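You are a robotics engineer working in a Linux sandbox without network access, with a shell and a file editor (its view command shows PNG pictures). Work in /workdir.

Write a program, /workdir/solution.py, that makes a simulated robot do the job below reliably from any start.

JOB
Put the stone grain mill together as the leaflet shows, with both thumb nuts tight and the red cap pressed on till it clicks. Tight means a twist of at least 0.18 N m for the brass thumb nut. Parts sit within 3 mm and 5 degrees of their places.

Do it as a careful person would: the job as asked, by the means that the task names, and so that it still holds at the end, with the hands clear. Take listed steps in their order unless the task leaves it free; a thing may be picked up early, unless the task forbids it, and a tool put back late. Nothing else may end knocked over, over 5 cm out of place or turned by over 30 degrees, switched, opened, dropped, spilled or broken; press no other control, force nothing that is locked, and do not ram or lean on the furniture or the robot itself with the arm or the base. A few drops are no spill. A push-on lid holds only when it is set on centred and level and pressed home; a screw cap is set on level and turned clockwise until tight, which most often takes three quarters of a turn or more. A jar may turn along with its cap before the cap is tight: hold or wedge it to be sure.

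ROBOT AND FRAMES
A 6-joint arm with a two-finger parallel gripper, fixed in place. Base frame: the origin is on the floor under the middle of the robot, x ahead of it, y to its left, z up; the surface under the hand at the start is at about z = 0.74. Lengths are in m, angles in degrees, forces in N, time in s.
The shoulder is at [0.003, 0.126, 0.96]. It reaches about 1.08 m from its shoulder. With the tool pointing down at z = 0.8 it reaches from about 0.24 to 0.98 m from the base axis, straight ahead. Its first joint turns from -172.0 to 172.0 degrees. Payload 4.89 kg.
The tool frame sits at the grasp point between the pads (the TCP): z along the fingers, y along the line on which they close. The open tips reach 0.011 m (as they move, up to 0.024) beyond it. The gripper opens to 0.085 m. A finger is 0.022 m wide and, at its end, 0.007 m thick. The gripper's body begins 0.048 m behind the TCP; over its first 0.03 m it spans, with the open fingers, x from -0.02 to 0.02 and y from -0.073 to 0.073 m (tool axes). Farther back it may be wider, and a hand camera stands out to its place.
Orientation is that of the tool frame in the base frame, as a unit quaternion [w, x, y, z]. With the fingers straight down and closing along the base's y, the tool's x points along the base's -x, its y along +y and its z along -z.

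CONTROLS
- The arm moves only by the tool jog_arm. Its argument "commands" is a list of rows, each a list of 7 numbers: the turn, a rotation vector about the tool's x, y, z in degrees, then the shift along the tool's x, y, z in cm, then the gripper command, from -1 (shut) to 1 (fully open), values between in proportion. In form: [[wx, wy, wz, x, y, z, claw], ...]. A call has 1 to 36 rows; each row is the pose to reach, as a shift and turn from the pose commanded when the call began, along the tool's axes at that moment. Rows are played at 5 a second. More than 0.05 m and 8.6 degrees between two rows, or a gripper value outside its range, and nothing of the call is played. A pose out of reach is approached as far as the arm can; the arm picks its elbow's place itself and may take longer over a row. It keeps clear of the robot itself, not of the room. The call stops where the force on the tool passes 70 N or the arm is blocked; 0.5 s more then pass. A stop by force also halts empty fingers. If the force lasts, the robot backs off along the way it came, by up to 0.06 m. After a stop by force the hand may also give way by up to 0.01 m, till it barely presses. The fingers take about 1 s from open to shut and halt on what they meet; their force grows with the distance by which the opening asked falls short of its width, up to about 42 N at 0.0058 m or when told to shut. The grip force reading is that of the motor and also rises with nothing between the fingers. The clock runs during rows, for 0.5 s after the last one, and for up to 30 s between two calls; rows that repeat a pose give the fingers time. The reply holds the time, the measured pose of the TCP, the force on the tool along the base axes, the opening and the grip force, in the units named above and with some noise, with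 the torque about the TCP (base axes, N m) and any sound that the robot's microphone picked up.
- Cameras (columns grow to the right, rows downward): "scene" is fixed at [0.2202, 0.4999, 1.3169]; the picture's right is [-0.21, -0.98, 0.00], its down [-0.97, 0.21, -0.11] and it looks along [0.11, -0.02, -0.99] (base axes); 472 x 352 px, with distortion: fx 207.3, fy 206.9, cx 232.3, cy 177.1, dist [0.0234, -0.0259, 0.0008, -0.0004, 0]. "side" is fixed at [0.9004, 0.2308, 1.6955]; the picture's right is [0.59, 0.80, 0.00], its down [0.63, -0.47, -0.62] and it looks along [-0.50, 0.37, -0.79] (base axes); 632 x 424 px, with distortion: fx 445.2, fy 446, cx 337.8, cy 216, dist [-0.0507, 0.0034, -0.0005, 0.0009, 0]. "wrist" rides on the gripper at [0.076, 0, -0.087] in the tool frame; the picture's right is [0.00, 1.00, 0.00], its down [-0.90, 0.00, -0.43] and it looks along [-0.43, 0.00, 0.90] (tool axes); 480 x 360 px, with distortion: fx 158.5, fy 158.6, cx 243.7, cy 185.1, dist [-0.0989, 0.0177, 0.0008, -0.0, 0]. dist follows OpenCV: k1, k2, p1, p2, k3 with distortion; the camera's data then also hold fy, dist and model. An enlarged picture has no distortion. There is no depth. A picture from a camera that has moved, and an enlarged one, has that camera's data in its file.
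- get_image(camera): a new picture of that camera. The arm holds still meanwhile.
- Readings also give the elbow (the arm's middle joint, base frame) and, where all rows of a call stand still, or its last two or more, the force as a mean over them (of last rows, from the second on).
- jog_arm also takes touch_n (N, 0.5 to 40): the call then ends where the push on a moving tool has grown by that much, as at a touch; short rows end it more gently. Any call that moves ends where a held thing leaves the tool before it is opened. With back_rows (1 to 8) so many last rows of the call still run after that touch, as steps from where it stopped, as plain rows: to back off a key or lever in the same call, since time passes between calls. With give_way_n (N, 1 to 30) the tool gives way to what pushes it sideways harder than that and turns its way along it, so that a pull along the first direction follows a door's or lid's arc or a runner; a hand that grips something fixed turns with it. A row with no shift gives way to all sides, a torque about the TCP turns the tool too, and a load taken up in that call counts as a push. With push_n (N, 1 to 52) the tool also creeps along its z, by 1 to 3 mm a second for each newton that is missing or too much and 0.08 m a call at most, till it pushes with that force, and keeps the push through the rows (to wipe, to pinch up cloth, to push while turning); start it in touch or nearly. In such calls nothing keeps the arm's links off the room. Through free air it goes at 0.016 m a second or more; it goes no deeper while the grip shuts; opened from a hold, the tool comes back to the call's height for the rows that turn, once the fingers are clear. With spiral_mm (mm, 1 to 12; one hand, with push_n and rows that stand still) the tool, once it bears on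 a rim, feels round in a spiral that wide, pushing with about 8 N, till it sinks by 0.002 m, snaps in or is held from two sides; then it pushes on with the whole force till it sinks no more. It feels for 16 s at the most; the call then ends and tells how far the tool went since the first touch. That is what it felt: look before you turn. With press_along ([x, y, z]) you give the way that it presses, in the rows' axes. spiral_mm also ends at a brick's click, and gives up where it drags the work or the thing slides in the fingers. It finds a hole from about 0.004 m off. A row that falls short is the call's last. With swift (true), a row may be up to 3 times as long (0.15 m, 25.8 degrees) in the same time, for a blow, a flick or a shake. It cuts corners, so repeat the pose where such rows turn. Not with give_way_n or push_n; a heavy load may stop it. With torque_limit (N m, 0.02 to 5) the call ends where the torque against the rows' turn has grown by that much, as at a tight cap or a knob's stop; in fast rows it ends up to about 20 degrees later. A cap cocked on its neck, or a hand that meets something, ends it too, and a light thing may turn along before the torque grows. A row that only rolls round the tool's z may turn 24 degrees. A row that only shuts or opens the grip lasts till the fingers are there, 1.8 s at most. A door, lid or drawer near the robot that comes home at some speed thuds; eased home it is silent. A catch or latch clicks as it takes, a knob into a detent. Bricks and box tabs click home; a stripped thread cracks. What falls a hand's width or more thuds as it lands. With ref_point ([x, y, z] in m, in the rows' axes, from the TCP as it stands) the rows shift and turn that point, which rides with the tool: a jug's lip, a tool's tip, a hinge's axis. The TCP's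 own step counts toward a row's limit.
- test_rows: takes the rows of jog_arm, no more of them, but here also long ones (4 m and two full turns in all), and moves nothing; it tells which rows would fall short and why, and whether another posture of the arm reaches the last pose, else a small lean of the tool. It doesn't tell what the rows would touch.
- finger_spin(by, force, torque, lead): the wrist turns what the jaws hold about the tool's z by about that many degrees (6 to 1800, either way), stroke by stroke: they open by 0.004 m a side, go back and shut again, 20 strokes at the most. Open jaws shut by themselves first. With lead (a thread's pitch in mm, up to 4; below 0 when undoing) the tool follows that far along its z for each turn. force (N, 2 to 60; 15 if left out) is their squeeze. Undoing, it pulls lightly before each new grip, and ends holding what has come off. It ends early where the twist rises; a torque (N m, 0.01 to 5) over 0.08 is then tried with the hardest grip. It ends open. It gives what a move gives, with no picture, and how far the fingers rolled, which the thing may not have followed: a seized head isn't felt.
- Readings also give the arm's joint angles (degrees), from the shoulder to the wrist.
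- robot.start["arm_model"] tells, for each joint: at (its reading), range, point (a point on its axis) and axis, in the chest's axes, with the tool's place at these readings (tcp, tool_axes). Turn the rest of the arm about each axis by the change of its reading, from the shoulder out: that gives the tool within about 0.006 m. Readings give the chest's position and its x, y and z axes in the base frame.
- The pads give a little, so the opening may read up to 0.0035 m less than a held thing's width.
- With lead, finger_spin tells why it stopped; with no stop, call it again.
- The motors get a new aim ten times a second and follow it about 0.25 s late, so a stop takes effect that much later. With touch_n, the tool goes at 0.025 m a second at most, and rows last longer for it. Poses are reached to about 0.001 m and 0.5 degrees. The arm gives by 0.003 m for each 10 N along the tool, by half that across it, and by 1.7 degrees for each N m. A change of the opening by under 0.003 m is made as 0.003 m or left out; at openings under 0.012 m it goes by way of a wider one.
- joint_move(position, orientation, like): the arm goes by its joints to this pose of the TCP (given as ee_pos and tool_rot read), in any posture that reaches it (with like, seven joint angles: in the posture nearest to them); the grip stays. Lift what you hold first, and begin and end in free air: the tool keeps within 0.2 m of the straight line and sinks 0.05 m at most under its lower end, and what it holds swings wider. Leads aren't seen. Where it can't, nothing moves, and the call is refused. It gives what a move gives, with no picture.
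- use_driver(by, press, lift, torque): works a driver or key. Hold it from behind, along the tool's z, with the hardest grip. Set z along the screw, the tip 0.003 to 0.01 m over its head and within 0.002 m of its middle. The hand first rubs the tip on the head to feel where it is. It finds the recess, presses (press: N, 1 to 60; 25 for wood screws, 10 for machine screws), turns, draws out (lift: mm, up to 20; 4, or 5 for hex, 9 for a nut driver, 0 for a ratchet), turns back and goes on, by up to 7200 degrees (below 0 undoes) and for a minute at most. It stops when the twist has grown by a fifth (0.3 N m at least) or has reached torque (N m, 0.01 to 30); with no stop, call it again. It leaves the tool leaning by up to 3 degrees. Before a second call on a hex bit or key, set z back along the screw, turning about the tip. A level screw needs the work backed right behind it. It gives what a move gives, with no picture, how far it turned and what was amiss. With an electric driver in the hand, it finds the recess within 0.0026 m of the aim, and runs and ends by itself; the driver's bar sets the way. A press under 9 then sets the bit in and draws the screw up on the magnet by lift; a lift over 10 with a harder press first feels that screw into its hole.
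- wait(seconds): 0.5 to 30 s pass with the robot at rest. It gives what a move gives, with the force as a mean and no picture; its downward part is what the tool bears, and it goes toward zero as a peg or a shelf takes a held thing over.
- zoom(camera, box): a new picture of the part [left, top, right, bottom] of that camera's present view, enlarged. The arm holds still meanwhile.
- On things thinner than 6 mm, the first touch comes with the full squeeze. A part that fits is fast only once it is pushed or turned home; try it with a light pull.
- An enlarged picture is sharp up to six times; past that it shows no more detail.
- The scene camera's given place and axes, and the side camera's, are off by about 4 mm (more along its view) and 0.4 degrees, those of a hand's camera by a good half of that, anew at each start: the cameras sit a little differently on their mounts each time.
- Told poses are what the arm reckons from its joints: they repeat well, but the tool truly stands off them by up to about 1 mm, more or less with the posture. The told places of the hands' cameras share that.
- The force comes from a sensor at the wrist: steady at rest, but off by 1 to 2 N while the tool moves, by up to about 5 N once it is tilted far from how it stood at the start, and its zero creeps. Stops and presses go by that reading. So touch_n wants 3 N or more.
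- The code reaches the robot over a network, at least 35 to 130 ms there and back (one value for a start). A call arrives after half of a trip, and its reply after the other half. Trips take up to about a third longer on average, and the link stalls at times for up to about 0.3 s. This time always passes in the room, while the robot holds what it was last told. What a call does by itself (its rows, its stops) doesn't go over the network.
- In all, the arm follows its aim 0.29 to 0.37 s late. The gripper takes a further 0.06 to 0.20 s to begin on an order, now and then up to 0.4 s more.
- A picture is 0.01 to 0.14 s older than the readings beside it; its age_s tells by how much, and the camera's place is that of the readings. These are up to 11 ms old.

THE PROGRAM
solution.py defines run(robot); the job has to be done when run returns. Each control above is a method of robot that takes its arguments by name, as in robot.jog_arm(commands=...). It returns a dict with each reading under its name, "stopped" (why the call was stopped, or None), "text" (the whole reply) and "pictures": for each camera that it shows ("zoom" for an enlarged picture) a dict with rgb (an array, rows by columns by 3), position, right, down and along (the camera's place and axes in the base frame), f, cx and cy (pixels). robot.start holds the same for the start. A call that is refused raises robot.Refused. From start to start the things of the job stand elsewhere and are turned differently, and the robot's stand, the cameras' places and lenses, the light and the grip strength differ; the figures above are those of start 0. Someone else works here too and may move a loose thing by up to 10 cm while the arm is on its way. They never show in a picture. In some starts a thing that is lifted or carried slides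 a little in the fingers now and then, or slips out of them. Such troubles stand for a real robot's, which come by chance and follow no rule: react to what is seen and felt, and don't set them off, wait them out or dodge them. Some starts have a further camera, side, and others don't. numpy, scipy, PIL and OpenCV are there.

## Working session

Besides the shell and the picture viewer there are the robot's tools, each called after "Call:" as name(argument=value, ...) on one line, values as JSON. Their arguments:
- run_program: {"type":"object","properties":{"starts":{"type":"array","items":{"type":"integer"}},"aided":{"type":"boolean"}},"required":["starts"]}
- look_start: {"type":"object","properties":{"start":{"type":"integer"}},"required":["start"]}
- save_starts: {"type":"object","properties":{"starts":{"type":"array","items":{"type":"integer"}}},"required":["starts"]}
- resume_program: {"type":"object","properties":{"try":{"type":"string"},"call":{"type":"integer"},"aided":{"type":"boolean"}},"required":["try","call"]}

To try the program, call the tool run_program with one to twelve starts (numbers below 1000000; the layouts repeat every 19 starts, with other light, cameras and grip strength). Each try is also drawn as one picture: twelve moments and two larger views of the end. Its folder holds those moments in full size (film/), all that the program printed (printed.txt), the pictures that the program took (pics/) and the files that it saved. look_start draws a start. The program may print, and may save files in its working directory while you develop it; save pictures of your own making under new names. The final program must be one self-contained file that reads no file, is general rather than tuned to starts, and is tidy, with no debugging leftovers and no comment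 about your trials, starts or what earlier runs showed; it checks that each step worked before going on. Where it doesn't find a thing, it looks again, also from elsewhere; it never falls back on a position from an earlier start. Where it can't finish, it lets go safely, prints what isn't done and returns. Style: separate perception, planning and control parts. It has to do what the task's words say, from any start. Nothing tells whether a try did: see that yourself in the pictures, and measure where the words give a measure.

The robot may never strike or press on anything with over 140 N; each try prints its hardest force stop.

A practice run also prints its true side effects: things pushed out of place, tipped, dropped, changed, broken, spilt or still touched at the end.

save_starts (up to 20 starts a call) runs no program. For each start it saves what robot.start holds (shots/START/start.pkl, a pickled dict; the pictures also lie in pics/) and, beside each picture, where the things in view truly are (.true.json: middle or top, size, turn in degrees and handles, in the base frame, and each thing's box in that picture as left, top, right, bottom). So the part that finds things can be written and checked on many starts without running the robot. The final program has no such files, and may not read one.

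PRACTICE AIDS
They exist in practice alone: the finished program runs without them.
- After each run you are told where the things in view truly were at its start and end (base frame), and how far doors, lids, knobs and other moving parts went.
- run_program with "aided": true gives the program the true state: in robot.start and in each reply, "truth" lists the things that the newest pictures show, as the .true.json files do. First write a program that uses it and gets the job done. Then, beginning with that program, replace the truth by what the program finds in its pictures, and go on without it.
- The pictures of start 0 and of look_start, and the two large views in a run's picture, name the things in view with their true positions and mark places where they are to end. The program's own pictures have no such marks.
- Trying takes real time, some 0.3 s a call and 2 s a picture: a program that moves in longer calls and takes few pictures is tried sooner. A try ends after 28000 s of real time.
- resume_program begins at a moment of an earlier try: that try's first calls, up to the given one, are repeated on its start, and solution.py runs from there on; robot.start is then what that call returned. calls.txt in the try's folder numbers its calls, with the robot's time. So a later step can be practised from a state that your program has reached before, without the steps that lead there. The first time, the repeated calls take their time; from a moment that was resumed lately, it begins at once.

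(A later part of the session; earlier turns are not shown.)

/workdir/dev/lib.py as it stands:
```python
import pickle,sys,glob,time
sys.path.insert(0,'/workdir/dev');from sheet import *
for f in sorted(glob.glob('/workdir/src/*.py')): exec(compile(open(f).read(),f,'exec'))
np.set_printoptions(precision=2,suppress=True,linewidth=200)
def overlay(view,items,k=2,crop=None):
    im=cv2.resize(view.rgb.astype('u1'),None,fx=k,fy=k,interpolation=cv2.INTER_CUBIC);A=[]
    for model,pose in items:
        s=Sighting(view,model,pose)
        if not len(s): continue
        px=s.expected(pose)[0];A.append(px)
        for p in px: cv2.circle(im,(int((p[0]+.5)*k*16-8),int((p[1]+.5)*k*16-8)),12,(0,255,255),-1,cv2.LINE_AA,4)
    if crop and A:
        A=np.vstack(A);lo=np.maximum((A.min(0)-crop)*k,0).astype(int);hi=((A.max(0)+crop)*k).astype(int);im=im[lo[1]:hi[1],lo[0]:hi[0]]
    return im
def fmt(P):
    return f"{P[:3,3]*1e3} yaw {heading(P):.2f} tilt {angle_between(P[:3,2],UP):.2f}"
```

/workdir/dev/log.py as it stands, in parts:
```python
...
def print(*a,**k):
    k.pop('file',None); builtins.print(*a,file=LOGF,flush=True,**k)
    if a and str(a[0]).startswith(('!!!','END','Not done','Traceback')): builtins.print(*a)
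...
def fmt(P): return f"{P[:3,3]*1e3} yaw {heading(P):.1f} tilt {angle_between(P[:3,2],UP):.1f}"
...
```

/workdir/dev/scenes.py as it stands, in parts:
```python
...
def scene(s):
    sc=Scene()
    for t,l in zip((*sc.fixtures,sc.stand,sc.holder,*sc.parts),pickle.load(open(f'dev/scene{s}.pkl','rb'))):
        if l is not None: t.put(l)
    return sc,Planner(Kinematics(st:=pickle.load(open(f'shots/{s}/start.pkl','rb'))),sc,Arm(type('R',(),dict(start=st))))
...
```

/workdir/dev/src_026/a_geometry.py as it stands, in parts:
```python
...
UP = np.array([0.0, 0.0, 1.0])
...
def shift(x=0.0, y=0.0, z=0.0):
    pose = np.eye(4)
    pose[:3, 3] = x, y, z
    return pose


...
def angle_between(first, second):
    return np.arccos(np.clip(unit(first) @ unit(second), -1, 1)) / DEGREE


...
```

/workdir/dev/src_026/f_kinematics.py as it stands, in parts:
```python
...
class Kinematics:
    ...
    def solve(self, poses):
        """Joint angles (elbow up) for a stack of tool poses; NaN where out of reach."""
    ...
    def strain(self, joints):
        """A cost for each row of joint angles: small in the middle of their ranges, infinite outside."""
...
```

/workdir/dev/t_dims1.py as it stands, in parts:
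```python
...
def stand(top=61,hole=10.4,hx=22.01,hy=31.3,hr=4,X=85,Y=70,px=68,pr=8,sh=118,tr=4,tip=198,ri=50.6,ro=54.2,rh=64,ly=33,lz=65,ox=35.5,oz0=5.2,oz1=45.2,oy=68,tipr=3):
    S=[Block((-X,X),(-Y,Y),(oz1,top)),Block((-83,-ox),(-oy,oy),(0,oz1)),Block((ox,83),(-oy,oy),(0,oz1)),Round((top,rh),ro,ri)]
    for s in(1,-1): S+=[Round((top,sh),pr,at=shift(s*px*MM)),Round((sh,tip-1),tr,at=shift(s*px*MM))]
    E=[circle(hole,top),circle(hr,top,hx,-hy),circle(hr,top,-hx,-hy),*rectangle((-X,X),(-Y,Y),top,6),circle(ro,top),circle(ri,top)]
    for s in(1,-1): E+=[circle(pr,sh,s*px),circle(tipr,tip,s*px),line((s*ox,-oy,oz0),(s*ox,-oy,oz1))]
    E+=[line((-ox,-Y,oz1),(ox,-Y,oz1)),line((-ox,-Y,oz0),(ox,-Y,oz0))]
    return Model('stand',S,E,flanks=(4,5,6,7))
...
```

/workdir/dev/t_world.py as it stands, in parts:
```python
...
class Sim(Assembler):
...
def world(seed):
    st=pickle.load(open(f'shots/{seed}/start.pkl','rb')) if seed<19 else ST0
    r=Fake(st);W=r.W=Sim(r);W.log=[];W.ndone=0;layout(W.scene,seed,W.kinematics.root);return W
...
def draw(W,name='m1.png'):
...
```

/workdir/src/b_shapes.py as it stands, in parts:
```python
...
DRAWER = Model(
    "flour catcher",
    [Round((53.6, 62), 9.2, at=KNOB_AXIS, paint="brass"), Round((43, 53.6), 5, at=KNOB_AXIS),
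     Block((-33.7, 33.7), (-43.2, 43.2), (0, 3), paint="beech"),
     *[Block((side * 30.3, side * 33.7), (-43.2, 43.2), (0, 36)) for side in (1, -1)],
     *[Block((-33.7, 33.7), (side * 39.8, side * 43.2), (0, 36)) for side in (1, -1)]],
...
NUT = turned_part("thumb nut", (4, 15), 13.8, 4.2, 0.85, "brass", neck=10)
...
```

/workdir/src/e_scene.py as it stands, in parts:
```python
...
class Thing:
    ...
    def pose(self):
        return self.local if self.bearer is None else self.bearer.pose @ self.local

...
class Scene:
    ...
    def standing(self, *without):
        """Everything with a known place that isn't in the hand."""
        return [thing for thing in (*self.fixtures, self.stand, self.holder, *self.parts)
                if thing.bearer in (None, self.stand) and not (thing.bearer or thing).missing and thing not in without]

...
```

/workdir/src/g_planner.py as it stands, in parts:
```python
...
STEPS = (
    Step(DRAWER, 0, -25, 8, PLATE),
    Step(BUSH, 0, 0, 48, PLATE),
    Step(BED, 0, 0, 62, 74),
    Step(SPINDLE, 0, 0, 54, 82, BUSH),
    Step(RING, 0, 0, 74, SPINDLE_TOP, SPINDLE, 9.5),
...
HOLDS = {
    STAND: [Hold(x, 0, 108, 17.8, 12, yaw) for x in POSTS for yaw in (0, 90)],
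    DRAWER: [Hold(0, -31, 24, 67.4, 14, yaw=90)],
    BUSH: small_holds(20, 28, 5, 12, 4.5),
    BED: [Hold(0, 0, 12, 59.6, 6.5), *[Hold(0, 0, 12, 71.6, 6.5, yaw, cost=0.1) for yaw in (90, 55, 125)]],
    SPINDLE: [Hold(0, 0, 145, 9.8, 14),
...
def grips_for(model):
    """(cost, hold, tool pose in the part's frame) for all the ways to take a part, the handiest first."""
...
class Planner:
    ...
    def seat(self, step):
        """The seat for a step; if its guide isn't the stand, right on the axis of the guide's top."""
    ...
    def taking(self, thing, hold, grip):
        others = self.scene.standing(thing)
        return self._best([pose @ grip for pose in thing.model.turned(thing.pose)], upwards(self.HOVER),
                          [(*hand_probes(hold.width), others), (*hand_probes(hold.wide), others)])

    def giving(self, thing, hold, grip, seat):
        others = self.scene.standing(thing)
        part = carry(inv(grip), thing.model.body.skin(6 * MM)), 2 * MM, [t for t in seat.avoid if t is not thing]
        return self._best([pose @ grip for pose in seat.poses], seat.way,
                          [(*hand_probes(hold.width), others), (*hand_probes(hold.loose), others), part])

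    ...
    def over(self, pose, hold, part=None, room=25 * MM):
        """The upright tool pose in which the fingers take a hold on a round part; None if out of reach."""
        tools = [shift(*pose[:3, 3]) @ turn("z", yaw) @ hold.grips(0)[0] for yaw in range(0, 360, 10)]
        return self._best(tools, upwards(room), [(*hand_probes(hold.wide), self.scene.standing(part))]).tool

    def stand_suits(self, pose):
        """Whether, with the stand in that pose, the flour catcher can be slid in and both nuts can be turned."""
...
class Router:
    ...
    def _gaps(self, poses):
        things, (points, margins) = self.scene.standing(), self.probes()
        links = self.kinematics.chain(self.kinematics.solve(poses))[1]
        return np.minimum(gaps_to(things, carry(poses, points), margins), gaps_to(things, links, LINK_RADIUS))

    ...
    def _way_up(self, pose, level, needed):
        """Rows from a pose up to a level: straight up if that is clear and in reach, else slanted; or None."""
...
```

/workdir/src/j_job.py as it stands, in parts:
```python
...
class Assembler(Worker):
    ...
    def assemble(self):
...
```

```bash
cat /tmp/w1.txt /tmp/w2.txt | cut -c1-330
```

```text
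FAIL 19 root [-370. -550.] stand [40. 32.] yaw 101 r 712 226s !no way is found to bring the flour catcher to its place
OK   20 root [-470. -500.] stand [-20.  85.] yaw -21 r 738 44s park red cap; park crank
OK   21 root [-270. -600.] stand [-1. 35.] yaw 114 r 690 43s park casing; park sleeve; park thumb nut
OK   22 root [-420. -500.] stand [-54. 100.] yaw 24 r 703 42s park crank
OK   23 root [-270. -600.] stand [ 3. 38.] yaw 18 r 694 45s park crank; crank cost 1.7
OK   24 root [-320. -500.] stand [-27.  83.] yaw 93 r 653 43s park casing
OK   25 root [-370. -450.] stand [-80.  67.] yaw -15 r 593 48s park crank; park bronze bush; park crank
OK   26 root [-470. -550.] stand [-50. 107.] yaw -88 r 780 51s stand [28.  0. 21.]; park runner stone; park crank
OK   27 root [-270. -600.] stand [-39.  62.] yaw 104 r 701 52s park casing; park crank
OK   28 root [-370. -650.] stand [35. 29.] yaw -9 r 790 42s park crank
OK   29 root [-470. -450.] stand [-14.  55.] yaw 156 r 681 41s 
OK   30 root [-270. -500.] stand [-24.  93.] yaw 18 r 642 45s park bronze bush
OK   31 root [-370. -650.] stand [-71.  79.] yaw 67 r 788 41s park casing; park bridge bar
OK   32 root [-470. -450.] stand [-6. 62.] yaw -156 r 691 39s 
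OK   33 root [-470. -550.] stand [ -6. -68.] yaw 173 r 669 45s park sleeve; park crank
OK   34 root [-270. -450.] stand [ 33. 100.] yaw 14 r 628 45s park flour catcher; park crank; crank cost 2.1
OK   35 root [-270. -500.] stand [-20.  18.] yaw -25 r 575 43s park crank
OK   36 root [-320. -450.] stand [-28. -50.] yaw -89 r 495 44s 
OK   37 root [-270. -600.] stand [  6. 106.] yaw 88 r 758 44s park casing
OK   38 root [-270. -550.] stand [-48.  98.] yaw -23 r 685 49s park flour catcher
OK   39 root [-470. -550.] stand [-10.  60.] yaw -75 r 764 38s 
OK   40 root [-370. -600.] stand [ 10. -93.] yaw 111 r 634 46s park sleeve; park bridge bar
OK   41 root [-320. -650.] stand [-36.  93.] yaw -159 r 796 37s stand [-0.  0.  7.]
OK   42 root [-270. -600.] stand [-23. -13.] yaw 24 r 637 44s 
OK   43 root [-370. -600.] stand [-74. 122.] yaw 76 r 780 37s park red cap
FAIL 44 root [-420. -450.] stand [-46. 136.] yaw -162 r 695 47s !no way is found to bring the flour catcher to its place
OK   45 root [-470. -550.] stand [-11. 118.] yaw -166 r 811 35s stand [14.  0.  0.]
OK   46 root [-370. -650.] stand [-70.  97.] yaw -21 r 805 35s park bronze bush; park sleeve
OK   47 root [-270. -600.] stand [18. 37.] yaw -9 r 699 45s crank cost 1.8; park crank
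OK   48 root [-270. -500.] stand [ -3. 105.] yaw -72 r 661 43s park sleeve; park crank
OK   49 root [-270. -500.] stand [-3. 97.] yaw -114 r 654 43s 
OK   50 root [-270. -600.] stand [-8. 56.] yaw 24 r 706 43s park bronze bush; park red cap
OK   51 root [-320. -650.] stand [-40.  51.] yaw -104 r 754 54s stand [28.  0. 14.]; park runner stone; park sleeve
OK   52 root [-470. -600.] stand [-5. 26.] yaw 113 r 779 37s stand [ 0. 14. -0.]; park casing; park crank
OK   53 root [-420. -450.] stand [ 13. 132.] yaw 98 r 726 39s 
OK   54 root [-270. -500.] stand [-13.  91.] yaw -92 r 645 53s stand [14.  0. 21.]
OK   79 root [-270. -650.] stand [-71. -96.] yaw 161 r 589 45s park crank; crank cost 1.9
OK   80 root [-470. -600.] stand [-78.  93.] yaw -14 r 797 35s 
OK   81 root [-270. -550.] stand [-52. -24.] yaw 0 r 569 49s park red cap
OK   82 root [-320. -550.] stand [-40. -82.] yaw 1 r 545 50s 
OK   83 root [-420. -500.] stand [-74.  60.] yaw 77 r 658 44s 
OK   84 root [-370. -600.] stand [ 37. 127.] yaw 102 r 833 40s stand [-28.  28.   0.]; park casing
OK   85 root [-420. -450.] stand [-19.  80.] yaw 15 r 665 42s park sleeve
FAIL 86 root [-470. -600.] stand [-57.  68.] yaw 15 r 785 28s !no way is found to bring the hopper to its place
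OK   87 root [-370. -550.] stand [22. 80.] yaw 74 r 742 42s park casing
OK   88 root [-370. -500.] stand [ 11. 104.] yaw 71 r 715 46s park casing; park bridge bar
FAIL 89 root [-470. -550.] stand [20. 27.] yaw -160 r 757 31s !no way is found to bring the bridge bar to its place
OK   90 root [-370. -500.] stand [ 9. 73.] yaw 161 r 687 44s crank cost 1.6
OK   91 root [-420. -500.] stand [38. 59.] yaw -160 r 723 40s 
FAIL 92 root [-320. -600.] stand [-70.  63.] yaw -162 r 709 248s !no way is found to bring the flour catcher to its place
OK   93 root [-370. -500.] stand [-23.  29.] yaw -66 r 633 44s park crank
OK   94 root [-270. -500.] stand [23. 30.] yaw -12 r 606 46s park bronze bush
OK   95 root [-320. -550.] stand [39. 69.] yaw 89 r 715 42s park casing; park bridge bar
OK   96 root [-420. -600.] stand [15. 81.] yaw -81 r 809 34s park runner stone; park sleeve
FAIL 97 root [-270. -600.] stand [-24. 138.] yaw -168 r 778 228s park runner stone; !no way is found to bring the flour catcher to its place
OK   98 root [-320. -650.] stand [31. 58.] yaw -98 r 791 37s park sleeve
OK   99 root [-470. -550.] stand [ -7. 137.] yaw -87 r 829 36s stand [28.  0. 14.]; park crank
FAIL 100 root [-420. -650.] stand [-2. 30.] yaw -175 r 798 5s stand [14. -0.  7.]; !no way is found to bring the flour catcher to its place
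OK   101 root [-270. -650.] stand [-33.  93.] yaw -159 r 780 37s 
FAIL 102 root [-320. -450.] stand [-4. 59.] yaw -2 r 599 21s park thumb nut; crank cost 1.6; park crank; park red cap; !there is no clear way for the arm
FAIL 103 root [-370. -500.] stand [-51. 124.] yaw 160 r 701 245s !no way is found to bring the flour catcher to its place
OK   104 root [-420. -650.] stand [10. 39.] yaw -167 r 813 32s stand [14.  0.  7.]
OK   105 root [-270. -600.] stand [49. 83.] yaw 75 r 754 41s park casing
OK   106 root [-370. -650.] stand [-75.  78.] yaw -18 r 786 36s 
FAIL 107 root [-270. -600.] stand [-18. 110.] yaw 159 r 753 4s UNREACHED; !the flour catcher doesn't go in; UNREACHED; !the flour catcher doesn't go in; park flour catcher; UNREACHED; !the flour catcher doesn't go in; UNREACHED; !the flour catcher doesn't go in; park flour catcher; UNREACHED; !the flour catcher doesn't go in; UN
OK   108 root [-270. -650.] stand [ 2. 65.] yaw -111 r 765 40s park bronze bush
OK   109 root [-370. -550.] stand [29. 63.] yaw -15 r 732 47s park sleeve; park thumb nut; park crank
OK   110 root [-370. -650.] stand [-13.  83.] yaw 19 r 815 33s park sleeve
```

```bash
cd /workdir; cat > /tmp/d.py <<'E'
exec(open('/workdir/dev/t_world.py').read())
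ims=[]
for s in map(int,sys.argv[1:]):
    W=world(s);draw(W,'/tmp/x.png');im=cv2.imread('/tmp/x.png')[:560,80:1020];cv2.putText(im,str(s),(10,40),0,1.2,(0,0,0),2);ims.append(cv2.resize(im,None,fx=.62,fy=.62,interpolation=cv2.INTER_AREA))
while len(ims)%3: ims.append(ims[0]*0)
cv2.imwrite('m1.png',np.vstack([np.hstack(ims[i:i+3]) for i in range(0,len(ims),3)]))
E
OMP_NUM_THREADS=1 python3 /tmp/d.py 19 44 92 97 100 103 86 89 102
```

```text
(no output)
```

View /workdir/m1.png

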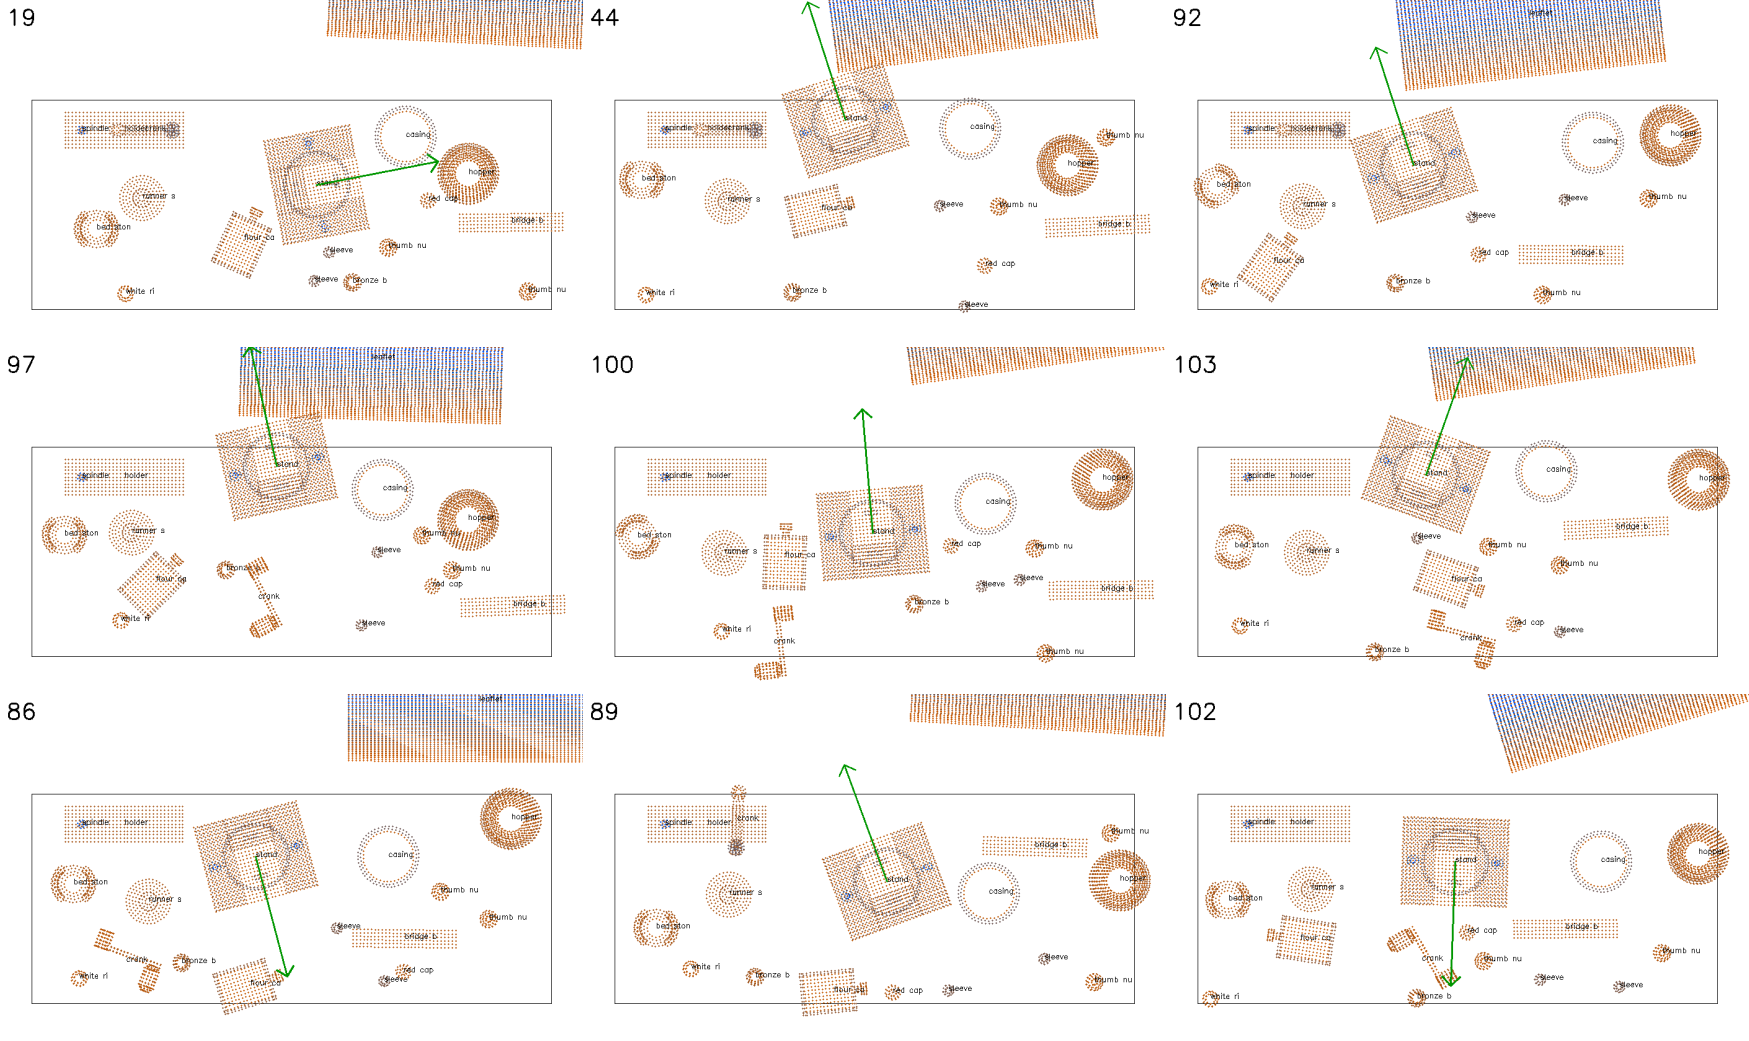

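```bash
sleep 560; cat /tmp/w1.txt /tmp/w2.txt | awk '$2>54 && $2<79 || $2>110' | grep -E "FAIL|!|UNRE" | cut -c1-330; cat /tmp/w?.txt | wc -l
```

```text
OK   55 root [-320. -550.] stand [43. 81.] yaw 172 r 728 123s park sleeve; park crank; !no way is found to bring the flour catcher to its place; stand [  0.  42. -14.]
FAIL 60 root [-270. -500.] stand [-76. 139.] yaw -87 r 668 247s !no way is found to bring the flour catcher to its place
FAIL 111 root [-320. -450.] stand [-58. 101.] yaw -110 r 610 216s !no way is found to bring the flour catcher to its place
84
```

```bash
cd /workdir; cp -r src dev/src_027; cat > /tmp/e.py <<'E'
exec(open('/workdir/dev/t_world.py').read())
for s in (19,100,107):
    W=world(s);sc,pl=W.scene,W.planner;seat=pl.seat(STEPS[0]);print('==',s,pl.stand_suits(sc.stand.pose),[pl.over(sc.stand.pose@st.place,HOLDS[NUT][0],room=.05) is not None for st in STEPS if st.model is NUT])
    for c,h,g in grips_for(DRAWER):
        T=seat.poses[0]@g;J=pl.kinematics.solve([shift(*o)@T for o in seat.way]);r=pl.giving(sc.drawer,h,g,seat);t=pl.taking(sc.drawer,h,g)
        print('%.2f'%c,'tilt %.0f'%angle_between(T[:3,2],-UP),J[0].round(),J[-1].round(),'strain %.1f'%pl.kinematics.strain(J).max(),'give %.1f'%r.cost,[b.model.name for b in r.blockers],'take %.1f'%t.cost)
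E
OMP_NUM_THREADS=1 python3 /tmp/e.py
```

```text
== 19 True [True, True]
0.00 tilt 0 [  40.   51.   69.  120.   90. -151.] [  38.   54.   54.  109.   90. -153.] strain 0.0 give 7.9 ['casing'] take inf
0.08 tilt 8 [  42.   49.   75.  131.   94. -150.] [  39.   51.   63.  121.   94. -152.] strain 0.0 give inf [] take inf
0.16 tilt 8 [  39.   54.   61.  108.   86. -152.] [  37.   59.   44.   96.   86. -154.] strain 0.0 give 7.6 ['casing'] take inf
0.16 tilt 16 [  43.   48.   81.  143.   98. -149.] [  41.   49.   70.  133.   98. -151.] strain 0.0 give inf [] take inf
0.25 tilt 25 [  44.   48.   86.  155.  104. -149.] [  42.   48.   76.  146.  103. -151.] strain 0.0 give inf [] take 0.7
0.30 tilt 0 [ 40.  51.  69. 120.  90.  29.] [ 38.  54.  54. 109.  90.  27.] strain 0.0 give 7.8 ['casing'] take inf
0.32 tilt 16 [  38.   58.   52.   96.   83. -154.] [  36.   65.   30.   81.   83. -156.] strain 0.1 give 7.6 ['casing'] take inf
0.32 tilt 32 [  46.   49.   89.  165.  108. -149.] [  43.   48.   80.  156.  106. -152.] strain 0.0 give inf [] take 0.6
0.38 tilt 8 [ 39.  54.  61. 108.  86.  28.] [37. 59. 44. 96. 86. 26.] strain 0.0 give 7.5 ['casing'] take inf
0.40 tilt 40 [  47.   51.   91.  176.  112. -151.] [  44.   50.   83.  168.  111. -153.] strain 0.0 give inf [] take 0.6
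0.46 tilt 8 [ 42.  49.  75. 131.  94.  30.] [ 39.  51.  63. 121.  94.  28.] strain 0.0 give inf [] take inf
0.46 tilt 16 [38. 58. 52. 96. 83. 26.] [36. 65. 30. 81. 83. 24.] strain 0.0 give 7.4 ['casing'] take inf
0.48 tilt 48 [  49.   54.   93.  188.  117. -153.] [  46.   52.   85.  180.  115. -155.] strain 0.1 give inf [] take 0.9
0.50 tilt 25 [  37.   64.   40.   81.   79. -156.] [  35.   nan   nan   nan   80. -158.] strain inf give inf [] take inf
0.55 tilt 25 [37. 64. 40. 81. 79. 24.] [35. nan nan nan 80. 22.] strain inf give inf [] take inf
0.62 tilt 16 [ 43.  48.  81. 143.  98.  31.] [ 41.  49.  70. 133.  98.  29.] strain 0.0 give inf [] take inf
0.62 tilt 32 [36. 71. 27. 68. 77. 22.] [35. nan nan nan 78. 20.] strain inf give inf [] take inf
0.70 tilt 40 [35. nan nan nan 75. 19.] [34. nan nan nan 76. 18.] strain inf give inf [] take inf
0.76 tilt 38 [  35.   nan   nan   nan   75. -160.] [  34.   nan   nan   nan   76. -161.] strain inf give inf [] take inf
0.78 tilt 48 [35. nan nan nan 73. 16.] [33. nan nan nan 74. 15.] strain inf give inf [] take inf
0.80 tilt 25 [ 44.  48.  86. 155. 104.  31.] [ 42.  48.  76. 146. 103.  29.] strain 0.0 give inf [] take 0.5
1.06 tilt 38 [ 47.  50.  91. 173. 111.  30.] [ 44.  49.  83. 165. 110.  27.] strain 0.0 give inf [] take 0.4
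== 100 False [True, True]
0.00 tilt 0 [ 53.  66.  40. 106.  90. 138.] [ 56.  nan  nan  nan  90. 141.] strain inf give inf [] take inf
0.08 tilt 8 [ 52.  61.  51. 118.  85. 137.] [ 54.  69.  28. 103.  85. 140.] strain 0.0 give inf [] take inf
0.16 tilt 8 [ 55.  72.  25.  91.  95. 140.] [ 57.  nan  nan  nan  95. 142.] strain inf give inf [] take inf
0.16 tilt 16 [ 50.  58.  59. 129.  79. 136.] [ 53.  63.  42. 117.  79. 139.] strain 0.0 give inf [] take inf
0.25 tilt 25 [ 48.  56.  67. 141.  72. 136.] [ 51.  60.  52. 131.  73. 139.] strain 0.0 give inf [] take inf
0.30 tilt 0 [ 53.  66.  40. 106.  90. -42.] [ 56.  nan  nan  nan  90. -39.] strain inf give inf [] take inf
0.32 tilt 16 [ 56.  nan  nan  nan 100. 142.] [ 58.  nan  nan  nan  99. 144.] strain inf give inf [] take inf
0.32 tilt 32 [ 47.  56.  71. 150.  67. 137.] [ 50.  58.  59. 141.  68. 140.] strain 0.0 give inf [] take inf
0.38 tilt 8 [ 55.  72.  25.  91.  95. -40.] [ 57.  nan  nan  nan  95. -38.] strain inf give inf [] take inf
0.40 tilt 40 [ 45.  57.  76. 161.  61. 138.] [ 48.  58.  64. 152.  62. 141.] strain 0.0 give inf [] take inf
0.46 tilt 8 [ 52.  61.  51. 118.  85. -43.] [ 54.  69.  28. 103.  85. -40.] strain 0.0 give inf [] take inf
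0.46 tilt 16 [ 56.  nan  nan  nan 100. -38.] [ 58.  nan  nan  nan  99. -36.] strain inf give inf [] take inf
0.48 tilt 48 [ 44.  59.  78. 172.  55. 140.] [ 47.  59.  68. 163.  57. 144.] strain 0.0 give inf [] take inf
0.50 tilt 25 [ 57.  nan  nan  nan 105. 145.] [ 59.  nan  nan  nan 104. 147.] strain inf give inf [] take inf
0.55 tilt 25 [ 57.  nan  nan  nan 105. -35.] [ 59.  nan  nan  nan 104. -33.] strain inf give inf [] take inf
0.62 tilt 16 [ 50.  58.  59. 129.  79. -44.] [ 53.  63.  42. 117.  79. -41.] strain 0.0 give inf [] take inf
0.62 tilt 32 [ 58.  nan  nan  nan 108. -32.] [ 60.  nan  nan  nan 107. -30.] strain inf give inf [] take inf
0.70 tilt 40 [ 59.  nan  nan  nan 112. -29.] [ 61.  nan  nan  nan 111. -27.] strain inf give inf [] take inf
0.76 tilt 38 [ 59.  nan  nan  nan 111. 150.] [ 61.  nan  nan  nan 110. 152.] strain inf give inf [] take inf
0.78 tilt 48 [ 60.  nan  nan  nan 115. -25.] [ 62.  nan  nan  nan 114. -23.] strain inf give inf [] take inf
0.80 tilt 25 [ 48.  56.  67. 141.  72. -44.] [ 51.  60.  52. 131.  73. -41.] strain 0.0 give inf [] take inf
1.06 tilt 38 [ 45.  57.  75. 158.  62. -43.] [ 49.  58.  63. 149.  64. -39.] strain 0.0 give inf [] take inf
== 107 True [True, True]
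0.00 tilt 0 [ 61.  60.  51. 111.  90. 172.] [ 62.  71.  21.  93.  90. 173.] strain inf give inf [] take 0.1
0.08 tilt 8 [ 61.  56.  61. 125.  89. 172.] [ 61.  63.  40. 111.  89. 173.] strain inf give inf [] take 0.1
0.16 tilt 8 [ 61.  66.  37.  95.  91. 173.] [ 62.  nan  nan  nan  91. 173.] strain inf give inf [] take 0.1
0.16 tilt 16 [ 60.  54.  70. 139.  88. 172.] [ 61.  58.  52. 126.  88. 173.] strain inf give inf [] take 0.1
0.25 tilt 25 [ 60.  52.  77. 154.  86. 172.] [ 61.  55.  62. 143.  87. 173.] strain inf give inf [] take 0.1
0.30 tilt 0 [ 61.  60.  51. 111.  90.  -8.] [62. 71. 21. 93. 90. -7.] strain 0.2 give 0.7 [] take 0.3
0.32 tilt 16 [ 62.  78.  11.  74.  92. 173.] [ 62.  nan  nan  nan  92. 174.] strain inf give inf [] take 0.1
0.32 tilt 32 [ 60.  53.  82. 166.  85. 172.] [ 60.  55.  68. 155.  86. 173.] strain inf give inf [] take 0.1
0.38 tilt 8 [61. 66. 37. 95. 91. -7.] [62. nan nan nan 91. -7.] strain inf give inf [] take 0.2
0.40 tilt 40 [ 59.  54.  86. 179.  84. 173.] [ 60.  55.  73. 168.  84. 173.] strain inf give inf [] take 0.1
0.46 tilt 8 [ 61.  56.  61. 125.  89.  -8.] [ 61.  63.  40. 111.  89.  -7.] strain 0.0 give inf [] take 0.3
0.46 tilt 16 [62. 78. 11. 74. 92. -7.] [62. nan nan nan 92. -6.] strain inf give inf [] take 0.2
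0.48 tilt 48 [ 59.  56.  88. 192.  83. 173.] [ 60.  56.  77. 181.  83. 174.] strain inf give inf [] take 0.1
0.50 tilt 25 [ 62.  nan  nan  nan  93. 174.] [ 62.  nan  nan  nan  93. 174.] strain inf give inf [] take 0.2
0.55 tilt 25 [62. nan nan nan 93. -6.] [62. nan nan nan 93. -6.] strain inf give inf [] take 0.3
0.62 tilt 16 [ 60.  54.  70. 139.  88.  -8.] [ 61.  58.  52. 126.  88.  -7.] strain 0.0 give inf [] take 0.4
0.62 tilt 32 [62. nan nan nan 94. -6.] [63. nan nan nan 93. -5.] strain inf give inf [] take 0.4
0.70 tilt 40 [62. nan nan nan 94. -5.] [63. nan nan nan 94. -5.] strain inf give inf [] take 0.8
0.76 tilt 38 [ 62.  nan  nan  nan  94. 175.] [ 63.  nan  nan  nan  94. 175.] strain inf give inf [] take 0.6
0.78 tilt 48 [63. nan nan nan 95. -4.] [63. nan nan nan 94. -4.] strain inf give inf [] take inf
0.80 tilt 25 [ 60.  52.  77. 154.  86.  -8.] [ 61.  55.  62. 143.  87.  -7.] strain 0.0 give inf [] take 0.4
1.06 tilt 38 [ 59.  53.  85. 176.  84.  -7.] [ 60.  55.  72. 165.  85.  -7.] strain 0.0 give inf [] take 0.6
```

```bash
cd /workdir; cat /tmp/w1.txt /tmp/w2.txt | awk '$2>60 && $2<79 || $2>111' | grep -E "FAIL|!|UNRE" | cut -c1-330; cat /tmp/w?.txt | wc -l; cat > /tmp/e.py <<'E'
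exec(open('/workdir/dev/t_world.py').read())
class Stop(Exception): pass
_t=Sim.travel
def tr(s,goal):
    try: _t(s,goal)
    except Setback:
        s.goal=goal;raise Stop
Sim.travel=tr
W=world(102)
try: W.assemble()
except Stop: traceback.print_exc(limit=-5)
ends=np.array([W.arm.pose,W.goal]);print(W.log,W.held and W.held.model.name,[fmt(e) for e in ends]);J=W.kinematics.solve(ends);print(J,W.kinematics.strain(J),[(t.model.name,g) for t,g in zip(W.scene.standing(),W.router._gaps(ends).T*1e3) if g.min()<9.9])
for level in (.09,.13,.17,.21):
    print(level,[W.router._way_up(e,level,np.minimum(W.router._gaps(ends).min(0),.004)-.002) is not None for e in ends])
draw(W,'/tmp/x.png');a=cv2.imread('/tmp/x.png')[:560,80:1020];ims=[a]
for s in (60,111): draw(world(s),'/tmp/x.png');ims.append(cv2.imread('/tmp/x.png')[:560,80:1020])
cv2.imwrite('m1.png',cv2.resize(np.hstack(ims),None,fx=.62,fy=.62,interpolation=cv2.INTER_AREA))
E
OMP_NUM_THREADS=1 python3 /tmp/e.py 2>&1 | cut -c1-400
```

```text
FAIL 64 root [-370. -650.] stand [-12.  62.] yaw 159 r 797 179s park runner stone; !no way is found to bring the flour catcher to its place
OK   65 root [-270. -450.] stand [-13.  51.] yaw -85 r 564 46s !there is no clear way for the arm
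FAIL 118 root [-320. -650.] stand [42. 50.] yaw 157 r 788 166s !no way is found to bring the flour catcher to its place
FAIL 119 root [-320. -650.] stand [15. 42.] yaw 66 r 768 42s park casing; !no way is found to bring the flour catcher to its place; park casing; !no way is found to bring the flour catcher to its place; park casing; !no way is found to bring the flour catcher to its place; park casing; !no way is found to bring the flour catcher
89
Traceback (most recent call last):
  File "/tmp/e.py", line 5, in tr
    try: _t(s,goal)
         ~~^^^^^^^^
  File "/workdir/src/i_worker.py", line 43, in travel
    raise Setback("there is no clear way for the arm")
Setback: there is no clear way for the arm

During handling of the above exception, another exception occurred:

Traceback (most recent call last):
  File "/workdir/src/i_worker.py", line 178, in pick
    self.grasp(thing, seat)
    ~~~~~~~~~~^^^^^^^^^^^^^
  File "<string>", line 77, in grasp
  File "/workdir/src/i_worker.py", line 157, in grasp
    views = self.look_closely(hover @ tool, thing, carry(pose, hold.at[:3, 3]), 2 * radius, (thing.middle, radius))
  File "/workdir/src/i_worker.py", line 93, in look_closely
    self.travel(pose)
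    ~~~~~~~~~~~^^^^^^
  File "/tmp/e.py", line 7, in tr
    s.goal=goal;raise Stop
                ^^^^^^^^^^
Stop
['park thumb nut', 'crank cost 1.6', 'park crank', 'park red cap'] None ['[376.07 509.18 875.4 ] yaw -111.81 tilt 180.00', '[275.57 250.52 846.4 ] yaw -110.71 tilt 180.00']
[[ 45.24  23.39 103.03 126.42  90.   -22.95]
 [ 25.36  -7.93 146.22 138.29  90.   -43.94]] [0.   0.26] [('stand', array([ 3.52, 10.  ]))]
0.09 [True, True]
0.13 [True, True]
0.17 [True, True]
0.21 [True, True]
```

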